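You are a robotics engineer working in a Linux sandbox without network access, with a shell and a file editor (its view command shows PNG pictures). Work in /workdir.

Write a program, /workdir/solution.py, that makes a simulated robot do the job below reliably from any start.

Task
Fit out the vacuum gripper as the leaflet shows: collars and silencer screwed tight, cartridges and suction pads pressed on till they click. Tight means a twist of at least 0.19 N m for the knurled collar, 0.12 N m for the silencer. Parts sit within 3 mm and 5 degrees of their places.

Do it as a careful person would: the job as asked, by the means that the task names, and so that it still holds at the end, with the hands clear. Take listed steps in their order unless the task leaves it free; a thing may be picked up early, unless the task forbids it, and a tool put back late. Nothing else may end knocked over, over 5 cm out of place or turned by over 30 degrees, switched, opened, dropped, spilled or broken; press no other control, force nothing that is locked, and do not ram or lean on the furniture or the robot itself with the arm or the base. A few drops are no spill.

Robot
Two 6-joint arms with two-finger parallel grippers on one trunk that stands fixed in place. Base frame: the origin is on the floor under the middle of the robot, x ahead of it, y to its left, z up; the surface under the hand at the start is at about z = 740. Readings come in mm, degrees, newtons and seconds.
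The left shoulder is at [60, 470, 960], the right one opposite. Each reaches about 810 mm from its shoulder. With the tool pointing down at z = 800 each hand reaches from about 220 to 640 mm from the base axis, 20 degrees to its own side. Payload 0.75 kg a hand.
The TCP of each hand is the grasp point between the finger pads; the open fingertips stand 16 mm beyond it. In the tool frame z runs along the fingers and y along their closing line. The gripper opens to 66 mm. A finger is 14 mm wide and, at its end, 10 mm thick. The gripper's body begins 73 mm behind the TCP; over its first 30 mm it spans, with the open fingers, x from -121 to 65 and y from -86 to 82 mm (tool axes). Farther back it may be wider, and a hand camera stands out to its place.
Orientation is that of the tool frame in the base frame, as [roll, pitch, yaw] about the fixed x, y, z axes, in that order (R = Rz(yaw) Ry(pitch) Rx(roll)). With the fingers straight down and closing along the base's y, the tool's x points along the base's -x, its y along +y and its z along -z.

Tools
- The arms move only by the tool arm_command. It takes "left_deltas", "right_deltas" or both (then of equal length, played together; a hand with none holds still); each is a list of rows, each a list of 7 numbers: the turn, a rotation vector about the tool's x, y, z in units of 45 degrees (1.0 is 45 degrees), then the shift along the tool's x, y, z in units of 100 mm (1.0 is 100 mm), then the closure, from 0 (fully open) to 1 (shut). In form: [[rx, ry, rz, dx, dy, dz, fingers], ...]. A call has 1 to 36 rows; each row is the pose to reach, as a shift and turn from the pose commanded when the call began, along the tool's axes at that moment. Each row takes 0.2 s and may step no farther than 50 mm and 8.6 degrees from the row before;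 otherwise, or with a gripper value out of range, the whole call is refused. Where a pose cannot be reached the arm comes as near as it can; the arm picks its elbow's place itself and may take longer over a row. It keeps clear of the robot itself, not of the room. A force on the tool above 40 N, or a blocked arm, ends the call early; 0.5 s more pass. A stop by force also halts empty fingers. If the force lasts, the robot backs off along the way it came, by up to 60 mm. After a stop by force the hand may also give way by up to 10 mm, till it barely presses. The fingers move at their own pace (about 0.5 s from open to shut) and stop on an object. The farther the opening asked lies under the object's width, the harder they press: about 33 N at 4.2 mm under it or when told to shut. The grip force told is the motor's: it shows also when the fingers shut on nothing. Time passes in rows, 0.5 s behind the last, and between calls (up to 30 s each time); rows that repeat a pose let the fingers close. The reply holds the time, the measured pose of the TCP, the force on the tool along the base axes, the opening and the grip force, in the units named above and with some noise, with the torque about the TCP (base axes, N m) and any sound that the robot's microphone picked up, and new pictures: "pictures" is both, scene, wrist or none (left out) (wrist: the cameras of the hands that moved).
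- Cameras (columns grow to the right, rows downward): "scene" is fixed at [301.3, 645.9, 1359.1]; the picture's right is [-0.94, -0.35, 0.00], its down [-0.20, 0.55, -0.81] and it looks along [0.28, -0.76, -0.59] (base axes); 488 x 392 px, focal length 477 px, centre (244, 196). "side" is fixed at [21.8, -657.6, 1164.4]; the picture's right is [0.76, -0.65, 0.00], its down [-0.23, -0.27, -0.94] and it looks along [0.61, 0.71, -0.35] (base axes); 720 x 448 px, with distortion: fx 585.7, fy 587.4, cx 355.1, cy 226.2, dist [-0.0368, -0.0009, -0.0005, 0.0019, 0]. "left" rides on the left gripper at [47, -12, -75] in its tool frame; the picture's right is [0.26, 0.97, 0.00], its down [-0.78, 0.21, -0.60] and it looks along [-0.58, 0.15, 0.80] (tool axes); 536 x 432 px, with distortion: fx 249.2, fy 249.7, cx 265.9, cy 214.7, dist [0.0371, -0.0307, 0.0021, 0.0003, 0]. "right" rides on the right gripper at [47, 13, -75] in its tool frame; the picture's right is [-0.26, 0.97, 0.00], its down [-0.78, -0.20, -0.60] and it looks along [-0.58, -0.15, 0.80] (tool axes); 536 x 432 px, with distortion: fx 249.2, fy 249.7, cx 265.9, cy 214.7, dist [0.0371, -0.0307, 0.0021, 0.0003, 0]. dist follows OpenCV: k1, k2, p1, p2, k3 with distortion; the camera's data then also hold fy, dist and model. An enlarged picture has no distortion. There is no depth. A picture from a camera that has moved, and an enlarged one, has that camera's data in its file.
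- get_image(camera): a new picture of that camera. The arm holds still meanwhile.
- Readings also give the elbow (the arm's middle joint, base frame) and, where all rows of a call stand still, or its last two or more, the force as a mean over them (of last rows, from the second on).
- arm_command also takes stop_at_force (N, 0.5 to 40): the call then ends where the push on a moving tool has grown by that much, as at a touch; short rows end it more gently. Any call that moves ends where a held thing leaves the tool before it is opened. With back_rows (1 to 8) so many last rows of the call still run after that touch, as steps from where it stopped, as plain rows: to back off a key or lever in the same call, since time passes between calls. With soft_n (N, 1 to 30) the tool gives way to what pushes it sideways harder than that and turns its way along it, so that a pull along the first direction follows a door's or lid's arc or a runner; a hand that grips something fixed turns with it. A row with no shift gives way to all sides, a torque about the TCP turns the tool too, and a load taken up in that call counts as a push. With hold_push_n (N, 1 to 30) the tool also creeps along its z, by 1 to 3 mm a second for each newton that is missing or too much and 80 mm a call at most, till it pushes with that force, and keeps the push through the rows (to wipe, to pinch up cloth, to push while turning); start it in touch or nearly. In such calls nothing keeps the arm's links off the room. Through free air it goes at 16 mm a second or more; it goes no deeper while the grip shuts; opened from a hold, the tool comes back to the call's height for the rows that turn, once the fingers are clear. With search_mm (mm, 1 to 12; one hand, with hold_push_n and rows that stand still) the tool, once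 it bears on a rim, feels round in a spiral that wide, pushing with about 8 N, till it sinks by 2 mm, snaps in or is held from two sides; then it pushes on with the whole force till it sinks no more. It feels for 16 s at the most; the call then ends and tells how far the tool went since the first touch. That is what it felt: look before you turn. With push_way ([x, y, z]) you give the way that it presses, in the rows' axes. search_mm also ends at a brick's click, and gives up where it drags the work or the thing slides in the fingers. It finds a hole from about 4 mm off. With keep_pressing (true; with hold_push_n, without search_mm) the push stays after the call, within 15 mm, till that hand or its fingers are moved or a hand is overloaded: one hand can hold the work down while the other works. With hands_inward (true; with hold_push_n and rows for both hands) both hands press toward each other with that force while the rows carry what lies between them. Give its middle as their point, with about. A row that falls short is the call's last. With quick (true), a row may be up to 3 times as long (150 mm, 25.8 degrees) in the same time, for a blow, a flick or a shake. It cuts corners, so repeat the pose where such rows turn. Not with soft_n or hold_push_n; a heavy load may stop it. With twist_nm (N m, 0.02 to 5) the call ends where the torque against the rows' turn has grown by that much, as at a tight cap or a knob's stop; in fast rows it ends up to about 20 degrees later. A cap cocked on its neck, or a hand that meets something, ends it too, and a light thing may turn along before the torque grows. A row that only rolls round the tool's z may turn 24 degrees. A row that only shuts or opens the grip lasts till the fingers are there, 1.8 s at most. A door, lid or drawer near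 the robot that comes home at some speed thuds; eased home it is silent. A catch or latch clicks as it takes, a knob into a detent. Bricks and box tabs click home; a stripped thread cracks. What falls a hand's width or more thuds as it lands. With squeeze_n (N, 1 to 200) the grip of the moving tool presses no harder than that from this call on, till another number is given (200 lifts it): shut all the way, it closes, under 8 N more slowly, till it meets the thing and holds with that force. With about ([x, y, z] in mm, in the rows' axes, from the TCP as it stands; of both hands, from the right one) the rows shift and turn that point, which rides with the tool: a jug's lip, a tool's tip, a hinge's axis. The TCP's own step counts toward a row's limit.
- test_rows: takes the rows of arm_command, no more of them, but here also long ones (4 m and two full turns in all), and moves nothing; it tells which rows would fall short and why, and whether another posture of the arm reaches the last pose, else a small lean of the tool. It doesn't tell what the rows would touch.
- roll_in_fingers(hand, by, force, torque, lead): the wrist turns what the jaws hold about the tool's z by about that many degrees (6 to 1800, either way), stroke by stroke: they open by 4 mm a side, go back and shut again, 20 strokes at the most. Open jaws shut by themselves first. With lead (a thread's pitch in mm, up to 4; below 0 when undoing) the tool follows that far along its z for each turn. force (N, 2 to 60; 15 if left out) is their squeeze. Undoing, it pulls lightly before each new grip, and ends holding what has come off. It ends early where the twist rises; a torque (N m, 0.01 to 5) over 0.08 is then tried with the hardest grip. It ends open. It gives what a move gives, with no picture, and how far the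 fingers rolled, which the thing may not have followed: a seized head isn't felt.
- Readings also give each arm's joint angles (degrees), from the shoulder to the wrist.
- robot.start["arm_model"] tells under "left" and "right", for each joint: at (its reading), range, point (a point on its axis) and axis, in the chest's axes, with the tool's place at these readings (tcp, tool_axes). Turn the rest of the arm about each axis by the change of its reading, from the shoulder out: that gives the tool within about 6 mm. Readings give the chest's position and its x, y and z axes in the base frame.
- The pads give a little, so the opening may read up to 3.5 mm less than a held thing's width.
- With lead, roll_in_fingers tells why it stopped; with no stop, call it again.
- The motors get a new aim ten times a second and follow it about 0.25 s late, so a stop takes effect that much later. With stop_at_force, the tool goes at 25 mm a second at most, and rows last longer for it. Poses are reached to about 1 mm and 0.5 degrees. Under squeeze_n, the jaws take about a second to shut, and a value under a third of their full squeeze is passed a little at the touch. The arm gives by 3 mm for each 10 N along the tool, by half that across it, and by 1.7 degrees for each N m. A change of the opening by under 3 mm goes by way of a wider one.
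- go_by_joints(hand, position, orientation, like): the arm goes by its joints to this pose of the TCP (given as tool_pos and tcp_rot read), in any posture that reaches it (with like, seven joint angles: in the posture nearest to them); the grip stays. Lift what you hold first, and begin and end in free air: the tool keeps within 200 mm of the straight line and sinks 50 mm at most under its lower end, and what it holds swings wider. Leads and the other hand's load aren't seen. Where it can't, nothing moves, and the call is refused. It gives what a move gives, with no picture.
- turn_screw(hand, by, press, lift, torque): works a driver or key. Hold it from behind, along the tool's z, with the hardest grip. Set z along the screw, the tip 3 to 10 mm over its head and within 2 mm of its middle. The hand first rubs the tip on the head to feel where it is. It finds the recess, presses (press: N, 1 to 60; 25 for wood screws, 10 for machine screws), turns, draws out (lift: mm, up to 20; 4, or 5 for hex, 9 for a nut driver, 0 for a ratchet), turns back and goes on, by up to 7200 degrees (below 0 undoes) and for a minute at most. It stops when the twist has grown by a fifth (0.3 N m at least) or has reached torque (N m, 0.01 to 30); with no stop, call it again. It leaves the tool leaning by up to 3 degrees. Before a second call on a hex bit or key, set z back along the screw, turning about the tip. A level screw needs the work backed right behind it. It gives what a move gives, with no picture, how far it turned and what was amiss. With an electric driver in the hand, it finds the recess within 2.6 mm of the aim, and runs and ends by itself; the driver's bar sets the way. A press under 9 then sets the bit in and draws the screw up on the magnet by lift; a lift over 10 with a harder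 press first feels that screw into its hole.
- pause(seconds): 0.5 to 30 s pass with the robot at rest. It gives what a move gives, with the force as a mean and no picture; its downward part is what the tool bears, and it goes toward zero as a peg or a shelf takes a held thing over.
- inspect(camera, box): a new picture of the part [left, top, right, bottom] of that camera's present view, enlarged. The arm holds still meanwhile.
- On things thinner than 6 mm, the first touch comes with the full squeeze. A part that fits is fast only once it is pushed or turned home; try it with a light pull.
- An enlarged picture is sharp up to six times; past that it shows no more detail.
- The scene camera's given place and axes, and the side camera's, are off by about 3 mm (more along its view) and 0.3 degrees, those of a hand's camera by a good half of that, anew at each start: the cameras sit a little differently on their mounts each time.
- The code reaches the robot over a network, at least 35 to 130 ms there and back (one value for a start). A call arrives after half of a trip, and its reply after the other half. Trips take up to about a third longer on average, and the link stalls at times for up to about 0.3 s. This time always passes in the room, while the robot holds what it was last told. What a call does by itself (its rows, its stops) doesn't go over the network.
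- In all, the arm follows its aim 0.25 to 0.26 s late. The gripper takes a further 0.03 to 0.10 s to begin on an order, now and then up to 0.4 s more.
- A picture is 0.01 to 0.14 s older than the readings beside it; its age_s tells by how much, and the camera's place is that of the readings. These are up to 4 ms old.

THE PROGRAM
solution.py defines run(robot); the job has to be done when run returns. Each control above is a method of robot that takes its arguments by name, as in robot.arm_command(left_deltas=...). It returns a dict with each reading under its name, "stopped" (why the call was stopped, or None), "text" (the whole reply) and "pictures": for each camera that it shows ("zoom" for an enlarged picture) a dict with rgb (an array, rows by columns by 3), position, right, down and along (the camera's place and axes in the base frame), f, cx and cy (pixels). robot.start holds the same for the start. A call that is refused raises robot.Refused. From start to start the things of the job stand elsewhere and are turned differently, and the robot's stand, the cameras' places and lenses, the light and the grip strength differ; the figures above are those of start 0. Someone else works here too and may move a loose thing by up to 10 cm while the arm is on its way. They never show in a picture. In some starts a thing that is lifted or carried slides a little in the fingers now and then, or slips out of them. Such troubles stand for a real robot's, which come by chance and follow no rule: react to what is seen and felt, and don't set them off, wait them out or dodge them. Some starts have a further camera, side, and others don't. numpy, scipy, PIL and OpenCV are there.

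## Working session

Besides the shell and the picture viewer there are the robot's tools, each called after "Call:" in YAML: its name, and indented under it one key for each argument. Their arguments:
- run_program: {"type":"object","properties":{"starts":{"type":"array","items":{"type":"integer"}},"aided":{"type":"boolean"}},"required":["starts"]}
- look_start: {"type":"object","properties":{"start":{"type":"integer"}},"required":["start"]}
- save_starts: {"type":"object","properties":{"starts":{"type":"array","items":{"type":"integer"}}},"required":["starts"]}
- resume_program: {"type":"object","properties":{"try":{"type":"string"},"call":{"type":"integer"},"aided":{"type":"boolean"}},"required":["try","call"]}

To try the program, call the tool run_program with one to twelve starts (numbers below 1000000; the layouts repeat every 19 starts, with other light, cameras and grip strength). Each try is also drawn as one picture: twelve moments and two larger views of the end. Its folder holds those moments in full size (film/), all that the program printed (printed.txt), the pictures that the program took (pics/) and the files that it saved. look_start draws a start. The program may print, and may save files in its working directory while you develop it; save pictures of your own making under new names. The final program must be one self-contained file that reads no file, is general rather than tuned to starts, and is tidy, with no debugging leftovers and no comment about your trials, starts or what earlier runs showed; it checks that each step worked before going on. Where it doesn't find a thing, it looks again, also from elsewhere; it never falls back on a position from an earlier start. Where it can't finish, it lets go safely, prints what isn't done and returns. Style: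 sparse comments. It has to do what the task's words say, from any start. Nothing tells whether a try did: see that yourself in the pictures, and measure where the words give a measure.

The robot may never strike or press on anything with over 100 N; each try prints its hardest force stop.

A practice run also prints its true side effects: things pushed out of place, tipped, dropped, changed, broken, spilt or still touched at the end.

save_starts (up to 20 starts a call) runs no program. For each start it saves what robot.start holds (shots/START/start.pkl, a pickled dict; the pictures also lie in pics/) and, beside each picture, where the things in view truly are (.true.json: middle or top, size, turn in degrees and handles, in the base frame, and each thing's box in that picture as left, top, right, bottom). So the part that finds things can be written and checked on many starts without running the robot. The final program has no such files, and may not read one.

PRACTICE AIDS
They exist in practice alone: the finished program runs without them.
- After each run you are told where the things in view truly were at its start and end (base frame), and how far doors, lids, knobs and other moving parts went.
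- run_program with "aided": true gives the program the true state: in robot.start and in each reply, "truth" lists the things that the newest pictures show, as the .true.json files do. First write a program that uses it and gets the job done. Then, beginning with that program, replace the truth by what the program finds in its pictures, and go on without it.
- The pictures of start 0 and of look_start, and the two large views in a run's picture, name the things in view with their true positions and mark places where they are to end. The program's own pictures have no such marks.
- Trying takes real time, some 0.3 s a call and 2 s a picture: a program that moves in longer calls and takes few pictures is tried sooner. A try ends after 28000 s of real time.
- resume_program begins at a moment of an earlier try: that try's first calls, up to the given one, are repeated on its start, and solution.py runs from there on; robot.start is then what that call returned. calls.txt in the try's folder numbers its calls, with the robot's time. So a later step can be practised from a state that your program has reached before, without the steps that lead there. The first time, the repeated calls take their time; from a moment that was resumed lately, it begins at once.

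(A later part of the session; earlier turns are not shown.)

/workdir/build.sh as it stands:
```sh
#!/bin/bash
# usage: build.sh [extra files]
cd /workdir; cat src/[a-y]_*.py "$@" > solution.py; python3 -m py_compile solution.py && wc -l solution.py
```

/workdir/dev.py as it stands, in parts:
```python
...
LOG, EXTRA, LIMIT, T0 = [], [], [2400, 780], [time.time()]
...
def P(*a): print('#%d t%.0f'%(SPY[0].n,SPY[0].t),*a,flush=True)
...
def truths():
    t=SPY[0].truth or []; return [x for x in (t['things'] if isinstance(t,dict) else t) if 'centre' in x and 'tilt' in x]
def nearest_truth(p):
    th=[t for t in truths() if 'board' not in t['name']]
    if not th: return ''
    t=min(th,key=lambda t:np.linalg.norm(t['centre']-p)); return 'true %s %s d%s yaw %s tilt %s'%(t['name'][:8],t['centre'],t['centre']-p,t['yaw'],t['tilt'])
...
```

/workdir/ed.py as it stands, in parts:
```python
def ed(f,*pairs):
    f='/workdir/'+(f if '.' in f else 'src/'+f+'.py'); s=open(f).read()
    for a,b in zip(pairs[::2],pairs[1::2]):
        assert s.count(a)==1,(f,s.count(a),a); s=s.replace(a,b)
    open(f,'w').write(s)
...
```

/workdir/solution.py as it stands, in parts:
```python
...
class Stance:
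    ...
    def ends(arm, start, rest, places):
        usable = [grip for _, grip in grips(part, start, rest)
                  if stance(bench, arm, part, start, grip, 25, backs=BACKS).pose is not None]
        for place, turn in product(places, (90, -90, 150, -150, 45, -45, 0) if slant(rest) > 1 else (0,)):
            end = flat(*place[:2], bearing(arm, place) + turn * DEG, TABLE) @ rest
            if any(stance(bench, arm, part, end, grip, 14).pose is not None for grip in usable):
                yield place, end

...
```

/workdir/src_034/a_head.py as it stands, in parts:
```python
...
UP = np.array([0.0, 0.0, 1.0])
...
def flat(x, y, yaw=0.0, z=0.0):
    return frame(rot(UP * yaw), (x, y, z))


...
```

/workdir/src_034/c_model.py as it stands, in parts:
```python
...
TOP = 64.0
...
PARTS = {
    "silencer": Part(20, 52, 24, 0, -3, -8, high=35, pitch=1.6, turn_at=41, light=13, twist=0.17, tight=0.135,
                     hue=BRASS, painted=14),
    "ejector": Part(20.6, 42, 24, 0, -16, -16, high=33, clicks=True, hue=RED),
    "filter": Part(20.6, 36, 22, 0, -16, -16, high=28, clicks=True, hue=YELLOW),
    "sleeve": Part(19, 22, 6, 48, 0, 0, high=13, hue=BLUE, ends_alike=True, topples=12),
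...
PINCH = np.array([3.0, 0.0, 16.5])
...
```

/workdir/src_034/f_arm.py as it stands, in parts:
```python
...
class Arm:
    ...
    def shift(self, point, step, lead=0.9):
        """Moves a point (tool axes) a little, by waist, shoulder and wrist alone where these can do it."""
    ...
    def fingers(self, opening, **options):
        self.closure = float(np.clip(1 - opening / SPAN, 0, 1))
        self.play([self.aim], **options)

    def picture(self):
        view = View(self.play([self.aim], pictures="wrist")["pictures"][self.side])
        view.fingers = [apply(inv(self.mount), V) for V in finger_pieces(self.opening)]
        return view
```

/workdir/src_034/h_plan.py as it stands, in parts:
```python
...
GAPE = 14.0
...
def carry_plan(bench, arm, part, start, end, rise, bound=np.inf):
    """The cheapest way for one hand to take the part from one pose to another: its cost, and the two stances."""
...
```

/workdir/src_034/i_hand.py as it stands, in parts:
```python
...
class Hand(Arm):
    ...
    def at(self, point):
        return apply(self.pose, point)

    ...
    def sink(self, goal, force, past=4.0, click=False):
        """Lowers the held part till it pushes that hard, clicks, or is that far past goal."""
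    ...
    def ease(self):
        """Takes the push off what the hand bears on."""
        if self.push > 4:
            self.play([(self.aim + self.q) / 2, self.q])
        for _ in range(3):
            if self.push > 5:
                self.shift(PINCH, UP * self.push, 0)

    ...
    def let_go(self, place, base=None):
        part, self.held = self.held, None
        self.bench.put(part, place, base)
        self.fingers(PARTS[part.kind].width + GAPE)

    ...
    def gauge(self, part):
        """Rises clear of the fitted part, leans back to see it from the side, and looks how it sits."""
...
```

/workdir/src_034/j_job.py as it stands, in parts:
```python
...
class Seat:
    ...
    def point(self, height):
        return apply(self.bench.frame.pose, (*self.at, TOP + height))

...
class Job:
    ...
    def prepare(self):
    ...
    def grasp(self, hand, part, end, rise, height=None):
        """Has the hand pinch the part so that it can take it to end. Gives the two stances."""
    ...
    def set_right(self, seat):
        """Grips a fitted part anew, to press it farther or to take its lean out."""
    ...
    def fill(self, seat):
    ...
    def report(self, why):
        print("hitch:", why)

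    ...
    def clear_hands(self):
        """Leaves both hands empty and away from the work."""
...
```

```bash
cd /workdir; sed -n 468,497p runs/019_start10/out.txt | cut -c1-200; grep -h -A1 "!! snap" runs/03[02]*/out.txt | grep sink | cut -c1-80 | head -40; sed -n 1142,1153p runs/034_start74/calls.txt | tr '\n' ';'
```

```text
#895 t1588  look 0.69 n293 [0.8 0.  1.3] [ 0.1 -0.2 -0.2] large pad 0.64 frame 0.77 pad board 0.65
#897 t1590   lower 2 calls [ 0.2  0.1 -0.2] F 1.5
#903 t1597   lower 6 calls [-0.6 -0.4  0.7] F 2.4
#904 t1598   held o 39.9 [ 0.1  0.  -0.9]
#907 t1601   lift 3 calls [-2.6 -1.5 20.7] o 39.9
#907 t1601 INSERT large pad (-50, 88) tilt 39
#909 t1606  look 0.71 n483 [ 0.5  0.7 -1.2] [ 0.  -0.4  0.1] collar 0.72 frame 0.61 sleeve board 0.81
#909 t1606   grip 0.40 n80 [-0.3 -0.1 -0. ] [-2.2  1.4] o 39.9 true large su [458.0, 109.0, 905.0] d[0.1 2.7 1.6] yaw 128.0 tilt 3
#911 t1608  look 0.66 n384 [0.4 0.3 0.3] [-0.1 -0.   0.2] collar 0.66 frame 0.62 sleeve board 0.78
#911 t1608   grip 0.69 n83 [-0.2 -1.  -0.1] [-5.3  0.5] o 39.9 true large su [462.0, 104.0, 879.0] d[-0.8  2.8  1.1] yaw 128.0 tilt 6
#915 t1612   lower 4 calls [-0.6  0.   6. ] F 1.1
#917 t1614   sink 2 calls [ 0.1 -0.4 -6.3] F 3.1
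#917 t1614   entered True [ 0.1 -0.4 -6.3]
#925 t1622 !! snap None
#925 t1622   sink 8 calls [ 0.2 -0.2 -2. ] F 9.2
#926 t1623   sink 1 calls [ 0.2 -0.2 -2. ] F 14.0
#930 t1627  look 0.59 n478 [-2.1  0.8  0.2] [-0.5  0.1 -0.1] large pad 0.46 frame 0.53 sleeve board 0.79
#930 t1627   gauge 0.79 n88 z35.3 lean [ 3.1 -2.3] home 36 true large su [461.0, 107.0, 858.0] d[-0.7  3.9  0.8] yaw 128.0 tilt 5
#933 t1642  look 0.64 n716 [ 0.6 -0.2 -0.4] [-0.  -0.   0.2] large pad 0.71 frame 0.59 sleeve board 0.76 pad board 0.69
#933 t1642 PICK left large pad [460.7 103.8 839.3] tilt 0
#935 t1644  look 0.63 n618 [ 0.  -0.7  0.6] [-0. -0.  0.] large pad 0.67 frame 0.56 sleeve board 0.69
#937 t1646   lower 2 calls [ 0.5 -0.2  0.8] F 0.2
#948 t1658   lower 11 calls [-0.3 -0.3  0.9] F -1.2
#949 t1660   held o 40.0 [-0.2  0.  -0.4]
#955 t1666   lower 6 calls [-0.3 -0.9 -1.2] F 0.4
#958 t1669  look 0.66 n695 [-0.2 -0.3 -0.4] [ 0.3 -0.1  0.2] large pad 0.76 frame 0.60 sleeve board 0.80 pad board 0.68
#958 t1669   gauge 0.82 n59 z35.7 lean [-0.3  1. ] home 36 true large su [460.0, 108.0, 860.0] d[-0.6  3.9  2.3] yaw 128.0 tilt 2
#958 t1669 done True
#958 t1669 ===== small pad (50, -88)
#958 t1669 route 0.2s right None
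#150 t305   sink 6 calls [2.  0.  0.3] F 8.4
#203 t376   sink 6 calls [-0.1 -0.5  1. ] F 17.3
#898 t1606   sink 2 calls [ 0.7 -1.2  2.6] F 7.1
#939 t1672   sink 5 calls [0.4 0.3 0.6] F 8.1
#975 t1715   sink 3 calls [0.6 1.2 3.6] F 10.5
#1056 t1806   sink 3 calls [ 1.4  0.1 -0. ] F 6.8
#173 t333   sink 6 calls [ 0.8 -0.3  0.9] F 13.9
#207 t384   sink 6 calls [ 0.2  0.4 -1.2] F 9.6
#1013 t1796   sink 2 calls [0.2 0.4 1.9] F 9.4
#1047 t1846   sink 1 calls [1.1 0.5 1.7] F 8.3
#1126 t1938   sink 5 calls [1.  0.2 1.3] F 10.4
#106 t226   sink 3 calls [ 0.3 -0.5  1.9] F 13.5
#140 t272   sink 6 calls [0.7 0.7 1.8] F 15.4
#708 t1351   sink 4 calls [0.9 0.6 0.9] F 9.2
#739 t1392   sink 2 calls [0.8 0.1 2.5] F 8.4
#772 t1434   sink 3 calls [1.8 1.2 1. ] F 8.2
#832 t1514   sink 2 calls [-0.5 -0.7  0.7] F 9.9
#149 t312   sink 5 calls [ 0.5 -0.5 -1.2] F 13.5
#188 t368   sink 6 calls [0.8 0.2 0.1] F 9.2
#1011 t1760   sink 1 calls [ 0.4 -1.1  1.8] F 8.4
#1051 t1817   sink 4 calls [0.6 0.4 0.6] F 7.7
#1105 t1904   sink 3 calls [ 1.1  0.9 -0.5] F 10.7
#115 t235   sink 4 calls [1.6 0.6 1.8] F 13.7
#144 t273   sink 3 calls [0.9 0.8 3. ] F 10.3
#731 t1307   sink 3 calls [0.3 0.1 1.2] F 9.3
#768 t1353   sink 3 calls [1.5 0.8 1.4] F 8.4
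#799 t1392   sink 2 calls [1.3 0.7 2.7] F 9.2
#854 t1460   sink 2 calls [-0.1 -0.1  0.8] F 9.5
1142 2009.6 s arm_command;1143 2010.6 s arm_command;1144 2011.6 s arm_command;1145 2012.5 s arm_command;1146 2013.5 s arm_command;1147 2014.5 s arm_command;1148 2015.5 s arm_command;1149 2016.4 s arm_command;1150 2017.4 s arm_command;1151 2018.4 s arm_command;1152 2019.8 s arm_command;1153 2022.2 s arm_command;
```

```bash
cd /workdir; python3 - <<'EOF'
from ed import ed
ed('i_hand','''        """Moves the top of the held part over its seat, and lets go."""''','''        """Moves the top of the held part over its seat, presses it home once more, and lets go."""''',
'''self.at(top)[2] - 1], 0.5, 6)
''','''self.at(top)[2] - 1], 0.5, 6)
        self.sink(self.at(self.foot), 13, 8)
        self.ease()
''')
EOF
grep -n -A9 "def straighten" src/i_hand.py
cat > e18.py <<'EOF'

def main(robot):
    LIMIT[1]=900
    job=Job(robot); job.prepare(); b=job.bench
    def true(hand,seat,tag):
        hand.picture(); P('  T',tag,'F',hand.push,nearest_truth(seat.point(PARTS[seat.kind].home+PARTS[seat.kind].height/2)))
        th=[t for t in truths() if 'pad' in t['name'] and 'board' not in t['name']]
        return min(th,key=lambda t:np.linalg.norm(t['centre']-seat.point(54)))['centre'][2]
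    pads=[s for s in job.seats if 'pad' in s.kind]
    for k,seat in enumerate(pads):
        job.fill(seat); spec,part=PARTS[seat.kind],seat.part
        if not seat.done: continue
        try:
            if k in (1,3):
                P('PULLTEST')
                hand=min(job.hands,key=lambda h:carry_plan(b,h,part,part.pose,part.pose,14)[0])
                job.grasp(hand,part,part.pose,14,spec.height-7)
                for j in range(12):
                    hand.shift(PINCH,UP*1.2,1.0)
                    if true(hand,seat,'pull')>=860: break
                hand.fingers(spec.width+GAPE); true(hand,seat,'open')
                hand.fingers(0,squeeze_n=200); hand.clicked=False
                hand.sink(hand.at(hand.foot),13,8); true(hand,seat,'pushed clicked=%s'%hand.clicked)
                hand.ease(); hand.let_go(flat(*seat.at,0,TOP+spec.home),b.frame); hand.gauge(part)
            else:
                P('FORCED'); job.set_right(seat)
        except job.faults as why:
            job.report(why); job.clear_hands()
    job.clear_hands()
EOF
./build.sh dev.py e18.py
```

```text
212:    def straighten(self, seat):
213-        """Moves the top of the held part over its seat, presses it home once more, and lets go."""
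214-        spec = PARTS[seat.kind]
215-        top = apply(self.hold, UP * spec.height)
216-        self.lower(top, np.r_[seat.point(0)[:2], self.at(top)[2] - 1], 0.5, 6)
217-        self.sink(self.at(self.foot), 13, 8)
218-        self.ease()
219-        seat.part = self.held
220-        self.let_go(flat(*seat.at, 0, TOP + spec.home), self.bench.frame)
221-
2100 solution.py
```

Call:
run_program:
  starts: [17,10,4,15]
  aided: true

```text
start 17: the program ran to its end; ended at 581 s after 419 calls; force stops 0; side effects: none; picture: runs/036_start17/film.png
truly, at the start (base frame, mm): spacer sleeve middle [570.0, 211.0, 765.0], turned 81.0 degrees; spacer sleeve middle [561.0, 152.0, 765.0], turned 81.0 degrees; spacer sleeve middle [515.0, 220.0, 765.0], turned 81.0 degrees; spacer sleeve middle [506.0, 161.0, 765.0], turned 81.0 degrees; knurled collar middle [460.0, 229.0, 760.0], turned 81.0 degrees; large suction pad middle [597.0, -129.0, 772.0], turned 100.0 degrees; knurled collar middle [450.0, 169.0, 760.0], turned 81.0 degrees; large suction pad middle [536.0, -213.0, 772.0], turned 100.0 degrees; knurled collar middle [404.0, 237.0, 760.0], turned 81.0 degrees; small suction pad middle [609.0, -200.0, 772.0], turned 100.0 degrees; knurled collar middle [395.0, 178.0, 760.0], turned 81.0 degrees; small suction pad middle [524.0, -142.0, 772.0], turned 100.0 degrees; silencer middle [685.0, -151.0, 784.0], turned 100.0 degrees; ejector cartridge middle [677.0, -103.0, 771.0], turned 100.0 degrees; filter cartridge middle [694.0, -198.0, 768.0], turned 100.0 degrees; brown mailer right front ear middle [407.0, -775.0, 741.0], turned to -0.0 degrees (shut 90.0, open 0.0)
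truly, at the end (base frame, mm): spacer sleeve middle [570.0, 211.0, 765.0], turned 81.0 degrees; spacer sleeve middle [561.0, 152.0, 765.0], turned 81.0 degrees; spacer sleeve middle [515.0, 220.0, 765.0], turned 81.0 degrees; spacer sleeve middle [506.0, 161.0, 765.0], turned 81.0 degrees; knurled collar middle [460.0, 229.0, 760.0], turned 81.0 degrees; large suction pad middle [460.0, 108.0, 858.0], turned 129.0 degrees; knurled collar middle [450.0, 169.0, 760.0], turned 81.0 degrees; large suction pad middle [561.0, 108.0, 858.0], turned -178.0 degrees; knurled collar middle [404.0, 237.0, 760.0], turned 81.0 degrees; small suction pad middle [560.0, -68.0, 858.0], turned 115.0 degrees; knurled collar middle [395.0, 178.0, 760.0], turned 81.0 degrees; small suction pad middle [460.0, -68.0, 858.0], turned 134.0 degrees; silencer middle [685.0, -151.0, 784.0], turned 100.0 degrees; ejector cartridge middle [677.0, -103.0, 771.0], turned 100.0 degrees; filter cartridge middle [693.0, -198.0, 768.0], turned 100.0 degrees; brown mailer front wall middle [405.0, -670.0, 741.0], turned to 0.0 degrees (shut 90.0, open 0.0)
truly, parts that move: brown mailer right front ear turns from 90 (shut) to 0 (open) degrees: -0 at the start, -0 to -0 on the way, -0 at the end; brown mailer front wall turns from 90 (shut) to 0 (open) degrees: 0 at the start, 0 to 0 on the way, 0 at the end

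start 10: the program ran to its end; ended at 708 s after 454 calls; force stops 0; side effects: none; picture: runs/036_start10/film.png
truly, at the start (base frame, mm): spacer sleeve middle [675.0, 238.0, 765.0], turned 70.0 degrees; spacer sleeve middle [654.0, 182.0, 765.0], turned 70.0 degrees; spacer sleeve middle [623.0, 257.0, 765.0], turned 70.0 degrees; spacer sleeve middle [602.0, 201.0, 765.0], turned 70.0 degrees; knurled collar middle [570.0, 277.0, 760.0], turned 70.0 degrees; large suction pad middle [521.0, -210.0, 772.0], turned 92.0 degrees; knurled collar middle [549.0, 221.0, 760.0], turned 70.0 degrees; large suction pad middle [449.0, -284.0, 772.0], turned 92.0 degrees; knurled collar middle [518.0, 296.0, 760.0], turned 70.0 degrees; small suction pad middle [523.0, -282.0, 772.0], turned 92.0 degrees; knurled collar middle [497.0, 240.0, 760.0], turned 70.0 degrees; small suction pad middle [447.0, -212.0, 772.0], turned 92.0 degrees; silencer middle [606.0, -243.0, 784.0], turned 92.0 degrees; ejector cartridge middle [604.0, -195.0, 771.0], turned 92.0 degrees; filter cartridge middle [607.0, -291.0, 768.0], turned 92.0 degrees; brown mailer front wall middle [405.0, -670.0, 741.0], turned to 0.0 degrees (shut 90.0, open 0.0)
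truly, at the end (base frame, mm): spacer sleeve middle [675.0, 238.0, 765.0], turned 70.0 degrees; spacer sleeve middle [654.0, 182.0, 765.0], turned 70.0 degrees; spacer sleeve middle [623.0, 257.0, 765.0], turned 70.0 degrees; spacer sleeve middle [602.0, 201.0, 765.0], turned 70.0 degrees; knurled collar middle [570.0, 277.0, 760.0], turned 70.0 degrees; large suction pad middle [460.0, 108.0, 858.0], turned -161.0 degrees; knurled collar middle [549.0, 221.0, 760.0], turned 70.0 degrees; large suction pad middle [561.0, 108.0, 858.0], turned 164.0 degrees; knurled collar middle [518.0, 296.0, 760.0], turned 70.0 degrees; small suction pad middle [561.0, -68.0, 858.0], turned 110.0 degrees; knurled collar middle [497.0, 240.0, 760.0], turned 70.0 degrees; small suction pad middle [460.0, -69.0, 858.0], turned 103.0 degrees; silencer middle [604.0, -244.0, 784.0], turned 92.0 degrees; ejector cartridge middle [602.0, -196.0, 771.0], turned 92.0 degrees; filter cartridge middle [606.0, -291.0, 768.0], turned 92.0 degrees; brown mailer front wall middle [405.0, -670.0, 741.0], turned to 0.0 degrees (shut 90.0, open 0.0)
truly, parts that move: brown mailer front wall turns from 90 (shut) to 0 (open) degrees: 0 at the start, 0 to 0 on the way, 0 at the end

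start 4: the program ran to its end; ended at 464 s after 322 calls; force stops 0; side effects: none; picture: runs/036_start4/film.png
truly, at the start (base frame, mm): spacer sleeve middle [460.0, 163.0, 765.0], turned 94.0 degrees; spacer sleeve middle [464.0, 103.0, 765.0], turned 94.0 degrees; spacer sleeve middle [405.0, 159.0, 765.0], turned 94.0 degrees; spacer sleeve middle [409.0, 99.0, 765.0], turned 94.0 degrees; knurled collar middle [349.0, 155.0, 760.0], turned 94.0 degrees; large suction pad middle [435.0, -283.0, 772.0], turned 80.0 degrees; knurled collar middle [353.0, 95.0, 760.0], turned 94.0 degrees; large suction pad middle [350.0, -340.0, 772.0], turned 80.0 degrees; knurled collar middle [293.0, 151.0, 760.0], turned 94.0 degrees; small suction pad middle [423.0, -353.0, 772.0], turned 80.0 degrees; knurled collar middle [297.0, 91.0, 760.0], turned 94.0 degrees; small suction pad middle [362.0, -270.0, 772.0], turned 80.0 degrees; silencer middle [512.0, -333.0, 784.0], turned 80.0 degrees; ejector cartridge middle [520.0, -286.0, 771.0], turned 80.0 degrees; filter cartridge middle [503.0, -380.0, 768.0], turned 80.0 degrees; sleeve board middle [379.0, 127.0, 750.0], turned -86.0 degrees
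truly, at the end (base frame, mm): spacer sleeve middle [460.0, 163.0, 765.0], turned 94.0 degrees; spacer sleeve middle [464.0, 103.0, 765.0], turned 94.0 degrees; spacer sleeve middle [405.0, 159.0, 765.0], turned 94.0 degrees; spacer sleeve middle [409.0, 99.0, 765.0], turned 94.0 degrees; knurled collar middle [349.0, 155.0, 760.0], turned 94.0 degrees; large suction pad middle [461.0, 8.0, 858.0], turned 103.0 degrees; knurled collar middle [353.0, 95.0, 760.0], turned 94.0 degrees; large suction pad middle [360.0, 9.0, 858.0], turned 115.0 degrees; knurled collar middle [293.0, 151.0, 760.0], turned 94.0 degrees; small suction pad middle [361.0, -167.0, 858.0], turned 108.0 degrees; knurled collar middle [297.0, 91.0, 760.0], turned 94.0 degrees; small suction pad middle [461.0, -168.0, 858.0], turned 84.0 degrees; silencer middle [511.0, -333.0, 784.0], turned 80.0 degrees; ejector cartridge middle [519.0, -286.0, 771.0], turned 80.0 degrees; filter cartridge middle [502.0, -380.0, 768.0], turned 80.0 degrees; brown mailer left front ear middle [307.0, -665.0, 741.0], turned to -0.0 degrees (shut 90.0, open 0.0)
truly, parts that move: brown mailer left front ear turns from 90 (shut) to 0 (open) degrees: -0 at the start, -0 to -0 on the way, -0 at the end

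start 15: the program ran to its end; ended at 442 s after 338 calls; force stops 0; side effects: none; picture: runs/036_start15/film.png
truly, at the start (base frame, mm): spacer sleeve middle [455.0, 96.0, 765.0], turned 92.0 degrees; spacer sleeve middle [457.0, 36.0, 765.0], turned 92.0 degrees; spacer sleeve middle [399.0, 94.0, 765.0], turned 92.0 degrees; spacer sleeve middle [401.0, 34.0, 765.0], turned 92.0 degrees; knurled collar middle [343.0, 92.0, 760.0], turned 92.0 degrees; large suction pad middle [417.0, -293.0, 772.0], turned 112.0 degrees; knurled collar middle [345.0, 32.0, 760.0], turned 92.0 degrees; large suction pad middle [376.0, -388.0, 772.0], turned 112.0 degrees; knurled collar middle [287.0, 90.0, 760.0], turned 92.0 degrees; small suction pad middle [445.0, -360.0, 772.0], turned 112.0 degrees; knurled collar middle [289.0, 30.0, 760.0], turned 92.0 degrees; small suction pad middle [349.0, -321.0, 772.0], turned 112.0 degrees; silencer middle [509.0, -295.0, 784.0], turned 112.0 degrees; ejector cartridge middle [491.0, -250.0, 771.0], turned 112.0 degrees; filter cartridge middle [527.0, -339.0, 768.0], turned 112.0 degrees; sleeve board middle [372.0, 63.0, 750.0], turned -88.0 degrees
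truly, at the end (base frame, mm): spacer sleeve middle [455.0, 96.0, 765.0], turned 92.0 degrees; spacer sleeve middle [457.0, 36.0, 765.0], turned 92.0 degrees; spacer sleeve middle [399.0, 94.0, 765.0], turned 92.0 degrees; spacer sleeve middle [401.0, 34.0, 765.0], turned 92.0 degrees; knurled collar middle [343.0, 92.0, 760.0], turned 92.0 degrees; large suction pad middle [310.0, -42.0, 858.0], turned 121.0 degrees; knurled collar middle [345.0, 32.0, 760.0], turned 92.0 degrees; large suction pad middle [410.0, -41.0, 858.0], turned 150.0 degrees; knurled collar middle [287.0, 90.0, 760.0], turned 92.0 degrees; small suction pad middle [311.0, -217.0, 858.0], turned 143.0 degrees; knurled collar middle [289.0, 30.0, 760.0], turned 92.0 degrees; small suction pad middle [411.0, -218.0, 858.0], turned 120.0 degrees; silencer middle [508.0, -295.0, 784.0], turned 112.0 degrees; ejector cartridge middle [490.0, -251.0, 771.0], turned 112.0 degrees; filter cartridge middle [526.0, -339.0, 768.0], turned 112.0 degrees; brown mailer left front ear middle [257.0, -715.0, 741.0], turned to -0.0 degrees (shut 90.0, open 0.0)
truly, parts that move: brown mailer left front ear turns from 90 (shut) to 0 (open) degrees: -0 at the start, -0 to -0 on the way, -0 at the end
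```

```bash
cd /workdir; for d in runs/036_start*; do echo "== $d"; grep -E "=====|TROUBLE|!!|PULL|FORCED|  T |gauge|sink|Error" $d/out.txt | sed -E 's/d\[[^]]*\] yaw [-0-9.]+//; s/^#[0-9]+ t[0-9]+//; s/home 36//' | cut -c1-130; done
```

```text
== runs/036_start10
 ===== large pad (50, 88)
   sink 1 calls [-0.3  0.4  0.2] F 6.1
   sink 4 calls [ 1.6 -1.1 -4.6] F 6.0
 !! snap None
   sink 3 calls [ 0.6 -0.2  0.3] F 7.3
   sink 2 calls [ 0.8 -0.3 -0.7] F 14.5
   gauge 0.87 n79 z35.3 lean [ 1.6 -1.2]  true large su [561.0, 108.0, 858.0]  tilt 4
 FORCED
   sink 6 calls [ 1.5 -1.1 -0.1] F 14.7
   gauge 0.88 n78 z35.1 lean [ 1.4 -0.9]  true large su [561.0, 108.0, 858.0]  tilt 3
 ===== large pad (-50, 88)
   sink 2 calls [-0.4  0.2 -0.1] F 9.4
 TROUBLE the large pad is not where it was ['fetch', 'grasp', 'see']
   sink 0 calls [-0.3 -1.5  3. ] F 7.5
   sink 3 calls [ 0.4 -0.5 -4. ] F 6.4
 !! snap stopped in row 3 (left hand): it sank and bears again, or is held from two sides; the commanded pose is now the measured 
   sink 0 calls [ 1.4 -1.   1.6] F 2.0
   sink 8 calls [ 1.9 -0.7 -1. ] F 15.5
   gauge 0.83 n76 z35.1 lean [-0.1 -0.3]  true large su [460.0, 108.0, 858.0]  tilt 1
 PULLTEST
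   T pull F 2.8 true large su [460.0, 108.0, 858.0]  tilt 2
   T pull F 1.3 true large su [460.0, 108.0, 858.0]  tilt 2
   T pull F -0.6 true large su [460.0, 108.0, 858.0]  tilt 2
   T pull F -0.3 true large su [460.0, 108.0, 858.0]  tilt 2
   T pull F -4.1 true large su [460.0, 108.0, 858.0]  tilt 2
   T pull F -0.4 true large su [460.0, 108.0, 858.0]  tilt 1
   T pull F 0.8 true large su [460.0, 108.0, 858.0]  tilt 1
   T pull F -1.1 true large su [460.0, 108.0, 858.0]  tilt 2
   T pull F -7.1 true large su [460.0, 108.0, 858.0]  tilt 2
   T pull F -7.7 true large su [459.0, 108.0, 858.0]  tilt 3
   T pull F -7.3 true large su [459.0, 108.0, 858.0]  tilt 3
   T pull F -8.9 true large su [459.0, 108.0, 858.0]  tilt 4
   T open F 0.6 true large su [459.0, 108.0, 858.0]  tilt 4
   sink 4 calls [ 1.  -1.  -1.5] F 14.8
   T pushed clicked=False F 14.6 true large su [460.0, 108.0, 858.0]  tilt 2
   gauge 0.81 n76 z35.4 lean [-1.7 -0.1]  true large su [460.0, 108.0, 858.0]  tilt 1
 ===== small pad (50, -88)
   sink 3 calls [ 0.7 -0.1 -3.5] F 5.9
 !! snap None
   sink 4 calls [0.  0.1 1.2] F 7.8
   sink 2 calls [-0.3 -0.1 -1. ] F 12.9
   gauge 0.77 n92 z35.7 lean [0.2 1. ]  true small su [560.0, -68.0, 858.0]  tilt 1
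 FORCED
   sink 6 calls [ 1.4  1.1 -1.2] F 14.0
   gauge 0.79 n93 z35.4 lean [1.6 2.4]  true small su [561.0, -68.0, 858.0]  tilt 3
 ===== small pad (-50, -88)
   sink 3 calls [ 0.2 -0.5 -4.9] F 7.7
 !! snap None
   sink 3 calls [ 0.7  0.7 -0.3] F 9.2
   sink 1 calls [ 1.   1.5 -0.8] F 16.6
   gauge 0.75 n95 z35.0 lean [1.6 2.4]  true small su [460.0, -68.0, 858.0]  tilt 3
   sink 4 calls [ 0.7  0.7 -0.4] F 13.1
   gauge 0.77 n92 z35.5 lean [ 0.7 -0. ]  true small su [460.0, -68.0, 858.0]  tilt 1
 PULLTEST
   T pull F -0.5 true small su [460.0, -68.0, 858.0]  tilt 2
   T pull F -0.1 true small su [460.0, -68.0, 858.0]  tilt 2
   T pull F -1.2 true small su [460.0, -68.0, 858.0]  tilt 2
   T pull F -1.3 true small su [460.0, -68.0, 858.0]  tilt 2
   T pull F -1.8 true small su [460.0, -69.0, 858.0]  tilt 3
   T pull F 1.7 true small su [460.0, -69.0, 858.0]  tilt 3
   T pull F -1.6 true small su [460.0, -69.0, 858.0]  tilt 3
   T pull F -3.5 true small su [460.0, -69.0, 858.0]  tilt 4
   T pull F -3.2 true small su [460.0, -69.0, 858.0]  tilt 4
   T pull F -2.7 true small su [459.0, -69.0, 858.0]  tilt 4
   T pull F -5.6 true small su [459.0, -69.0, 858.0]  tilt 6
   T pull F -3.0 true small su [459.0, -69.0, 858.0]  tilt 7
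   T open F -1.9 true small su [459.0, -69.0, 858.0]  tilt 7
   sink 6 calls [ 1.6  1.5 -1.7] F 15.2
   T pushed clicked=False F 15.4 true small su [460.0, -69.0, 858.0]  tilt 4
   gauge 0.77 n92 z36.3 lean [ 0.5 -2.4]  true small su [460.0, -69.0, 858.0]  tilt 4
== runs/036_start15
 ===== large pad (50, 88)
   sink 3 calls [-0.   0.5 -6.8] F 8.4
 !! snap None
   sink 2 calls [-0.2  0.2 -0.1] F 7.2
   sink 2 calls [ 0.1  0.7 -1.6] F 14.5
   gauge 0.83 n76 z35.7 lean [2.  2.9]  true large su [411.0, -41.0, 858.0]  tilt 5
   sink 3 calls [ 0.3  0.3 -0. ] F 14.8
   gauge 0.83 n78 z35.7 lean [0.3 0.5]  true large su [410.0, -42.0, 858.0]  tilt 2
 FORCED
   sink 5 calls [1.2 1.5 0.1] F 14.9
   gauge 0.81 n78 z36.0 lean [1.  1.2]  true large su [410.0, -41.0, 858.0]  tilt 3
 ===== large pad (-50, 88)
   sink 4 calls [ 1.   0.6 -5.8] F 6.6
 !! snap None
   sink 2 calls [0.9 0.5 2. ] F 9.4
   sink 2 calls [ 1.   0.5 -0.4] F 14.3
   gauge 0.84 n78 z35.5 lean [0.5 1.9]  true large su [310.0, -41.0, 858.0]  tilt 3
 PULLTEST
   T pull F -0.5 true large su [311.0, -42.0, 858.0]  tilt 3
   T pull F -2.3 true large su [311.0, -42.0, 858.0]  tilt 3
   T pull F -3.3 true large su [311.0, -42.0, 858.0]  tilt 3
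   T pull F -0.8 true large su [310.0, -42.0, 858.0]  tilt 3
   T pull F -1.8 true large su [310.0, -42.0, 858.0]  tilt 3
   T pull F -2.2 true large su [310.0, -42.0, 858.0]  tilt 2
   T pull F -3.8 true large su [310.0, -42.0, 858.0]  tilt 2
   T pull F -5.5 true large su [310.0, -42.0, 858.0]  tilt 2
   T pull F -8.2 true large su [310.0, -42.0, 858.0]  tilt 1
   T pull F -7.9 true large su [310.0, -42.0, 858.0]  tilt 1
   T pull F -8.6 true large su [310.0, -42.0, 858.0]  tilt 1
   T pull F -3.8 true large su [310.0, -42.0, 858.0]  tilt 2
   T open F -1.6 true large su [310.0, -42.0, 858.0]  tilt 2
   sink 4 calls [ 1.6  1.  -0.1] F 15.1
   T pushed clicked=False F 14.3 true large su [311.0, -42.0, 858.0]  tilt 3
   gauge 0.84 n78 z35.8 lean [1.3 0.1]  true large su [310.0, -42.0, 858.0]  tilt 2
 ===== small pad (50, -88)
   sink 3 calls [ 0.7  0.7 -4.2] F 6.5
 !! snap None
   sink 3 calls [ 1.2  0.5 -0.1] F 9.6
   sink 1 calls [ 0.9  0.3 -0.7] F 13.9
   gauge 0.81 n92 z35.8 lean [2.1 1.7]  true small su [411.0, -217.0, 858.0]  tilt 3
   sink 1 calls [0. 0. 0.] F 13.7
   gauge 0.81 n90 z36.0 lean [-0.   0.1]  true small su [410.0, -218.0, 858.0]  tilt 1
 FORCED
   sink 2 calls [ 1.8  0.4 -0.3] F 13.4
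   gauge 0.79 n91 z35.7 lean [1.3 1.1]  true small su [411.0, -218.0, 858.0]  tilt 2
 ===== small pad (-50, -88)
   sink 4 calls [ 0.3  0.4 -4.4] F 7.0
 !! snap None
   sink 2 calls [0.1 0.3 3.2] F 10.3
   sink 1 calls [0.1 0.2 0.6] F 13.2
   gauge 0.80 n92 z35.7 lean [1.6 2.7]  true small su [311.0, -217.0, 858.0]  tilt 3
   sink 2 calls [0. 0. 0.] F 18.1
   gauge 0.81 n88 z36.0 lean [ 0.4 -0.4]  true small su [310.0, -218.0, 858.0]  tilt 1
 PULLTEST
   T pull F -6.9 true small su [310.0, -218.0, 858.0]  tilt 1
   T pull F -7.0 true small su [310.0, -218.0, 858.0]  tilt 1
   T pull F -9.6 true small su [310.0, -218.0, 858.0]  tilt 2
   T pull F -10.7 true small su [310.0, -218.0, 858.0]  tilt 2
   T pull F -12.1 true small su [310.0, -218.0, 859.0]  tilt 2
   T pull F -11.3 true small su [310.0, -218.0, 859.0]  tilt 2
   T pull F -10.8 true small su [310.0, -219.0, 861.0]  tilt 2
   T open F -2.3 true small su [310.0, -219.0, 861.0]  tilt 2
   sink 7 calls [ 0.7  3.7 -6. ] F 17.1
   T pushed clicked=False F 17.2 true small su [311.0, -217.0, 858.0]  tilt 5
   gauge 0.82 n92 z35.2 lean [2.2 2.3]  true small su [311.0, -217.0, 858.0]  tilt 3
== runs/036_start17
 ===== large pad (50, 88)
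   sink 1 calls [-0.8  0.   0.6] F 7.6
   sink 1 calls [-0.6  0.4 -6. ] F 5.9
 !! snap None
   sink 4 calls [ 1.1 -0.8  0.2] F 7.1
   sink 2 calls [ 0.6 -0.4 -1. ] F 12.4
   gauge 0.86 n78 z35.6 lean [ 0.8 -1. ]  true large su [560.0, 108.0, 858.0]  tilt 2
 FORCED
   sink 3 calls [ 1.7 -1.7  0.1] F 13.5
   gauge 0.85 n78 z35.6 lean [ 2.  -1.3]  true large su [561.0, 108.0, 858.0]  tilt 4
 ===== large pad (-50, 88)
   sink 1 calls [0.6 0.8 0.2] F 5.8
 !! None stopped in row 3 (right hand): it sank and bears again, or is held from two sides; the commanded pose is now the measured
 !! snap None
   sink 11 calls [0.3 0.4 0.3] F 8.8
   sink 2 calls [ 0.6  0.4 -0. ] F 15.4
   gauge 0.80 n89 z35.4 lean [0.9 2.4]  true large su [460.0, 109.0, 858.0]  tilt 3
   sink 4 calls [ 1.1 -1.  -1. ] F 17.0
   gauge 0.81 n78 z35.2 lean [ 2.5 -0.7]  true large su [461.0, 108.0, 858.0]  tilt 3
 PULLTEST
   T pull F 4.1 true large su [461.0, 108.0, 858.0]  tilt 4
   T pull F -0.3 true large su [461.0, 108.0, 858.0]  tilt 4
   T pull F -1.2 true large su [461.0, 108.0, 858.0]  tilt 4
   T pull F -1.5 true large su [461.0, 108.0, 858.0]  tilt 4
   T pull F -3.4 true large su [461.0, 108.0, 858.0]  tilt 4
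   T pull F -7.8 true large su [461.0, 108.0, 858.0]  tilt 3
   T pull F -1.9 true large su [461.0, 108.0, 858.0]  tilt 3
   T pull F -1.2 true large su [460.0, 108.0, 858.0]  tilt 2
   T pull F -3.7 true large su [460.0, 108.0, 858.0]  tilt 2
   T pull F -4.1 true large su [460.0, 108.0, 858.0]  tilt 2
   T pull F -5.8 true large su [460.0, 108.0, 858.0]  tilt 2
   T pull F -4.1 true large su [460.0, 108.0, 858.0]  tilt 2
   T open F -0.4 true large su [460.0, 108.0, 858.0]  tilt 2
   sink 3 calls [ 0.6 -0.5 -0.6] F 16.2
   T pushed clicked=False F 15.0 true large su [460.0, 108.0, 858.0]  tilt 2
   gauge 0.80 n77 z35.4 lean [0.8 1.3]  true large su [460.0, 108.0, 858.0]  tilt 2
 ===== small pad (50, -88)
   sink 4 calls [ 0.2  0.5 -4.9] F 6.9
 !! snap None
   sink 3 calls [0.8 0.1 0.9] F 6.8
   sink 2 calls [0.9 0.5 1.1] F 12.5
   gauge 0.78 n97 z36.2 lean [2.1 2.2]  true small su [561.0, -68.0, 858.0]  tilt 3
   sink 4 calls [ 1.3  1.  -0.6] F 13.2
   gauge 0.77 n92 z35.9 lean [0.1 1.2]  true small su [560.0, -68.0, 858.0]  tilt 1
 FORCED
   sink 9 calls [ 1.6  0.3 -0.3] F 14.9
   gauge 0.77 n92 z35.6 lean [1.3 2.4]  true small su [560.0, -68.0, 858.0]  tilt 3
 ===== small pad (-50, -88)
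   sink 3 calls [ 0.3  0.9 -6. ] F 5.5
 !! snap None
   sink 4 calls [ 0.1  0.7 -0.9] F 11.1
   sink 1 calls [ 0.1  0.7 -0.9] F 13.1
   gauge 0.78 n92 z35.3 lean [2.2 1.1]  true small su [461.0, -68.0, 858.0]  tilt 3
 PULLTEST
   T pull F -0.1 true small su [461.0, -68.0, 858.0]  tilt 3
   T pull F -2.8 true small su [461.0, -68.0, 858.0]  tilt 3
   T pull F -4.2 true small su [461.0, -68.0, 858.0]  tilt 2
   T pull F -4.3 true small su [460.0, -68.0, 858.0]  tilt 2
   T pull F -4.5 true small su [460.0, -68.0, 858.0]  tilt 2
   T pull F -4.7 true small su [460.0, -68.0, 858.0]  tilt 2
   T pull F -5.8 true small su [460.0, -68.0, 858.0]  tilt 1
   T pull F -5.6 true small su [460.0, -68.0, 858.0]  tilt 2
   T pull F -6.4 true small su [460.0, -68.0, 858.0]  tilt 2
   T pull F -6.0 true small su [460.0, -69.0, 858.0]  tilt 2
   T pull F -3.8 true small su [460.0, -69.0, 858.0]  tilt 3
   T pull F -8.6 true small su [460.0, -69.0, 858.0]  tilt 3
   T open F -3.7 true small su [460.0, -69.0, 858.0]  tilt 3
   sink 5 calls [1.4 1.2 0.3] F 14.7
   T pushed clicked=False F 15.1 true small su [460.0, -68.0, 858.0]  tilt 1
   gauge 0.77 n90 z35.9 lean [ 0.6 -0. ]  true small su [460.0, -68.0, 858.0]  tilt 1
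== runs/036_start4
 ===== large pad (50, 88)
   sink 4 calls [ 0.3  1.4 -5.6] F 5.7
 !! snap None
   sink 3 calls [-0.2  0.7  1.6] F 7.6
   sink 2 calls [-0.5  0.4 -0.5] F 13.1
   gauge 0.83 n78 z36.3 lean [0.7 1.5]  true large su [460.0, 9.0, 858.0]  tilt 2
 FORCED
   sink 4 calls [ 1.7 -1.9 -0. ] F 14.3
   gauge 0.85 n78 z35.7 lean [ 2.7 -1.6]  true large su [461.0, 8.0, 858.0]  tilt 5
 ===== large pad (-50, 88)
   sink 1 calls [ 1.2  0.8 -4.3] F 6.7
 !! snap None
   sink 4 calls [0.7 0.6 0.2] F 8.0
   sink 1 calls [0.9 1.1 0.8] F 13.4
   gauge 0.85 n79 z35.8 lean [1.1 2.1]  true large su [360.0, 9.0, 858.0]  tilt 3
 PULLTEST
   T pull F -2.9 true large su [360.0, 9.0, 858.0]  tilt 3
   T pull F -7.2 true large su [360.0, 9.0, 858.0]  tilt 3
   T pull F -3.6 true large su [360.0, 9.0, 858.0]  tilt 3
   T pull F -6.3 true large su [360.0, 9.0, 858.0]  tilt 3
   T pull F -8.8 true large su [360.0, 9.0, 858.0]  tilt 3
   T pull F -6.2 true large su [360.0, 9.0, 858.0]  tilt 3
   T pull F -8.5 true large su [360.0, 9.0, 858.0]  tilt 4
   T pull F -5.5 true large su [360.0, 9.0, 858.0]  tilt 4
   T pull F -6.3 true large su [360.0, 9.0, 858.0]  tilt 4
   T pull F -9.0 true large su [360.0, 9.0, 859.0]  tilt 5
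   T pull F -9.8 true large su [360.0, 9.0, 859.0]  tilt 5
   T pull F -10.1 true large su [360.0, 9.0, 859.0]  tilt 6
   T open F 0.9 true large su [360.0, 9.0, 859.0]  tilt 6
   sink 6 calls [ 0.2 -0.3 -1.4] F 18.2
   T pushed clicked=False F 18.0 true large su [360.0, 9.0, 858.0]  tilt 5
   gauge 0.82 n75 z36.0 lean [-0.3  2.9]  true large su [360.0, 9.0, 858.0]  tilt 3
 ===== small pad (50, -88)
   sink 5 calls [ 1.3 -0.3 -5.7] F 6.1
 !! snap None
   sink 2 calls [ 0.4 -0.4  0.4] F 6.6
   sink 2 calls [ 0.5 -0.3 -0.5] F 13.6
   gauge 0.85 n90 z35.7 lean [ 1.4 -0.2]  true small su [460.0, -168.0, 858.0]  tilt 2
 FORCED
   sink 3 calls [ 1.   0.8 -0.7] F 14.8
   gauge 0.86 n91 z35.8 lean [1.6 0.1]  true small su [461.0, -168.0, 858.0]  tilt 3
 ===== small pad (-50, -88)
   sink 3 calls [ 0.1  0.2 -5.2] F 6.8
 !! snap None
   sink 2 calls [0.1 0.2 0.8] F 9.5
   sink 1 calls [ 0.3  0.3 -0.2] F 13.0
   gauge 0.80 n92 z35.8 lean [2.5 2.4]  true small su [361.0, -167.0, 858.0]  tilt 4
   sink 3 calls [ 1.2  0.7 -0.6] F 17.6
   gauge 0.83 n90 z35.7 lean [1.1 0.4]  true small su [360.0, -168.0, 858.0]  tilt 2
 PULLTEST
   T pull F -4.5 true small su [361.0, -168.0, 858.0]  tilt 3
   T pull F -7.7 true small su [361.0, -168.0, 858.0]  tilt 3
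   T pull F -5.8 true small su [360.0, -168.0, 858.0]  tilt 2
   T pull F -7.8 true small su [360.0, -168.0, 858.0]  tilt 2
   T pull F -9.4 true small su [360.0, -168.0, 858.0]  tilt 2
   T pull F -10.1 true small su [360.0, -168.0, 858.0]  tilt 2
   T pull F -10.8 true small su [360.0, -169.0, 859.0]  tilt 3
   T pull F -12.5 true small su [360.0, -169.0, 859.0]  tilt 5
   T pull F -11.0 true small su [359.0, -169.0, 859.0]  tilt 5
   T pull F -12.9 true small su [359.0, -169.0, 860.0]  tilt 7
   T open F -2.7 true small su [359.0, -169.0, 860.0]  tilt 7
   sink 8 calls [-0.3  5.1 -3.9] F 15.4
   T pushed clicked=False F 16.3 true small su [361.0, -167.0, 858.0]  tilt 5
   gauge 0.83 n92 z35.4 lean [1.9 2. ]  true small su [361.0, -167.0, 858.0]  tilt 3
```

```bash
cd /workdir; rm -rf src; cp -r src_034 src; ./build.sh; cmp solution.py runs/034_start74/solution.py && echo identical; for s in 74 80 84; do echo $s: $(ls runs/034_start$s/pics | grep -E "zoom.png|scene.png" | sort -n | tr '\n' ' '); done; ls runs/034_start84/film
python3 - <<'EOF'
import cv2, numpy as np
ims=[]
for s in range(73,85):
    im=cv2.imread('runs/034_start%d/film.png'%s)[600:1000,70:570]
    im=cv2.resize(im,(425,340),interpolation=cv2.INTER_AREA)
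    cv2.putText(im,str(s),(5,25),0,.9,(0,255,255),2); ims.append(im)
cv2.imwrite('/tmp/ends.png',np.vstack([np.hstack(ims[k:k+4]) for k in (0,4,8)]))
EOF
```

```text
1979 solution.py
identical
74: 000_scene.png 004_scene.png 070_scene.png 071_zoom.png 450_scene.png 451_zoom.png 794_scene.png 795_zoom.png
80: 000_scene.png 004_scene.png 354_scene.png 355_zoom.png
84: 000_scene.png 004_scene.png 346_scene.png 347_zoom.png 676_scene.png 677_zoom.png
00_0s.png
01_73s.png
02_123s.png
03_188s.png
04_305s.png
05_469s.png
06_715s.png
07_935s.png
08_1112s.png
09_1309s.png
10_1618s.png
11_1967s.png
```

View /tmp/ends.png

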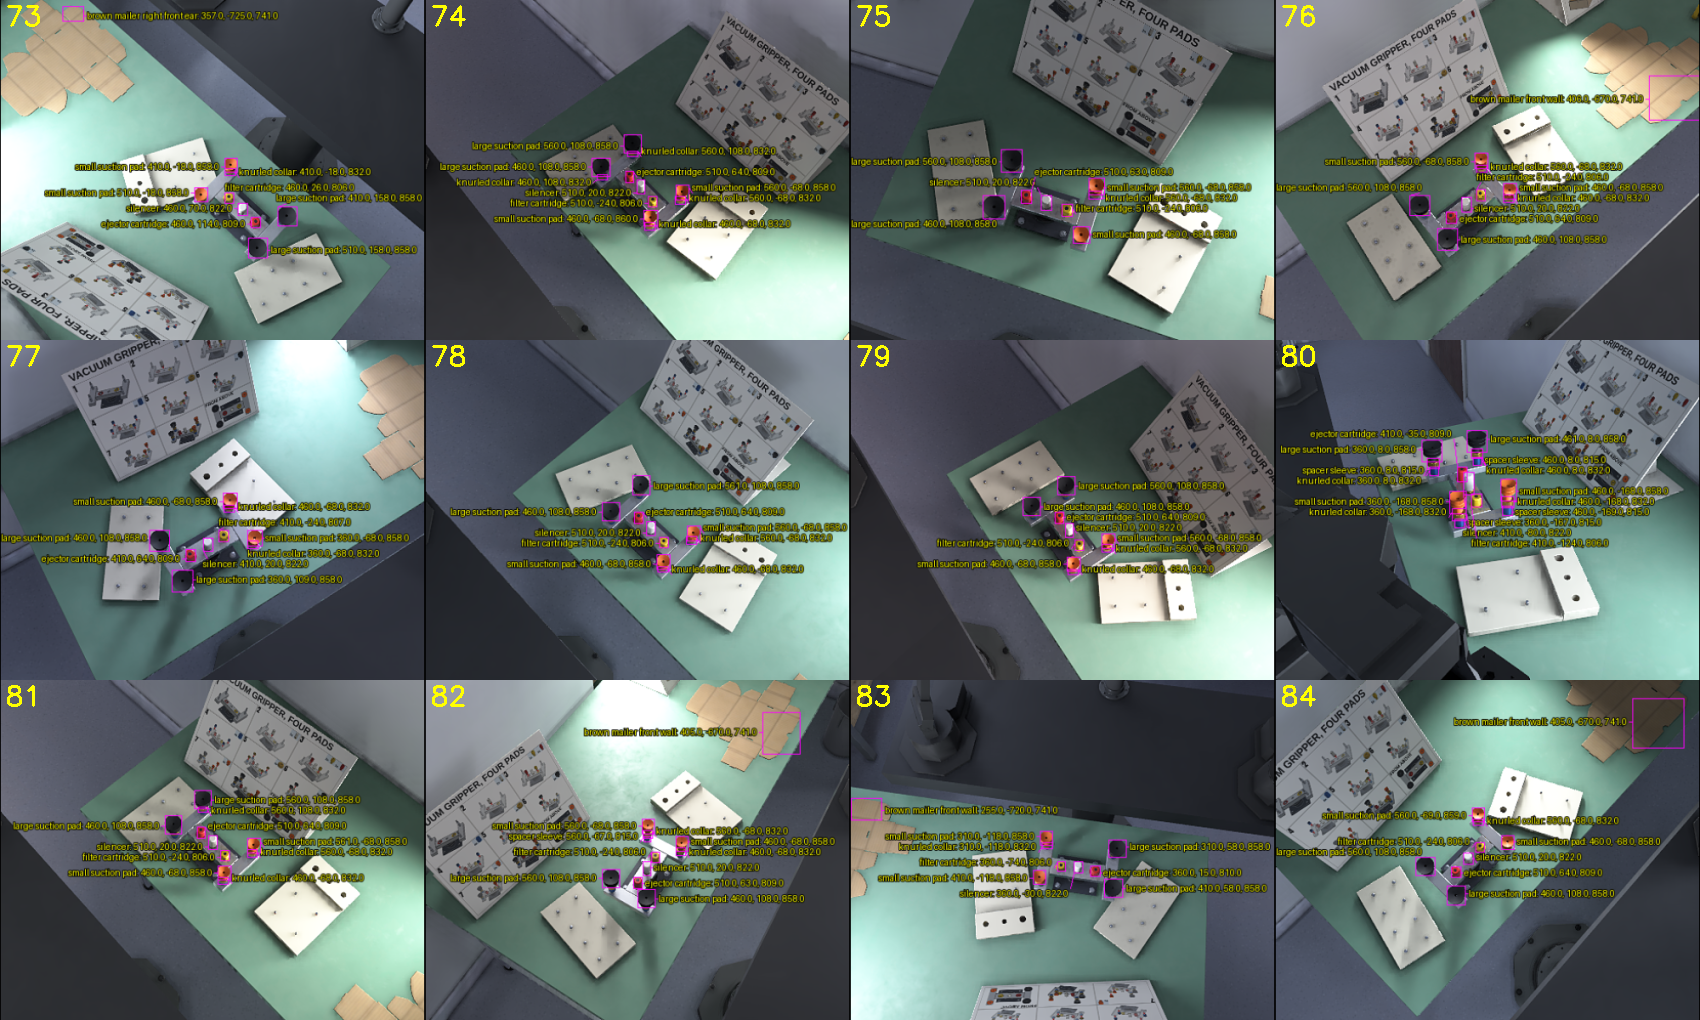

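```bash
cd /workdir; python3 - <<'EOF'
import cv2, numpy as np, glob, os
def near(s,n):
    fs=sorted((int(os.path.basename(f).split('_')[0]),f) for f in glob.glob('runs/034_start%d/pics/*.png'%s) if 'left' in f or 'right' in f)
    return [f for k,f in fs if k<n][-1], [f for k,f in fs if k>n][0]
rows=[]
for s,n in ((74,71),(74,451),(74,795),(80,355),(84,347),(84,677)):
    a,b=near(s,n); col=[]
    for f in (a,'runs/034_start%d/pics/%03d_zoom.png'%(s,n),b):
        im=cv2.resize(cv2.imread(f),(320,250),interpolation=cv2.INTER_AREA); im=(255*(im/255.)**.75).astype(np.uint8)
        cv2.putText(im,'%d %s'%(s,os.path.basename(f)[:-4]),(4,16),0,.55,(0,255,255),2); col.append(im)
    rows.append(np.vstack(col))
cv2.imwrite('/tmp/h.png',np.hstack(rows))
EOF
```

```text
(no output)
```

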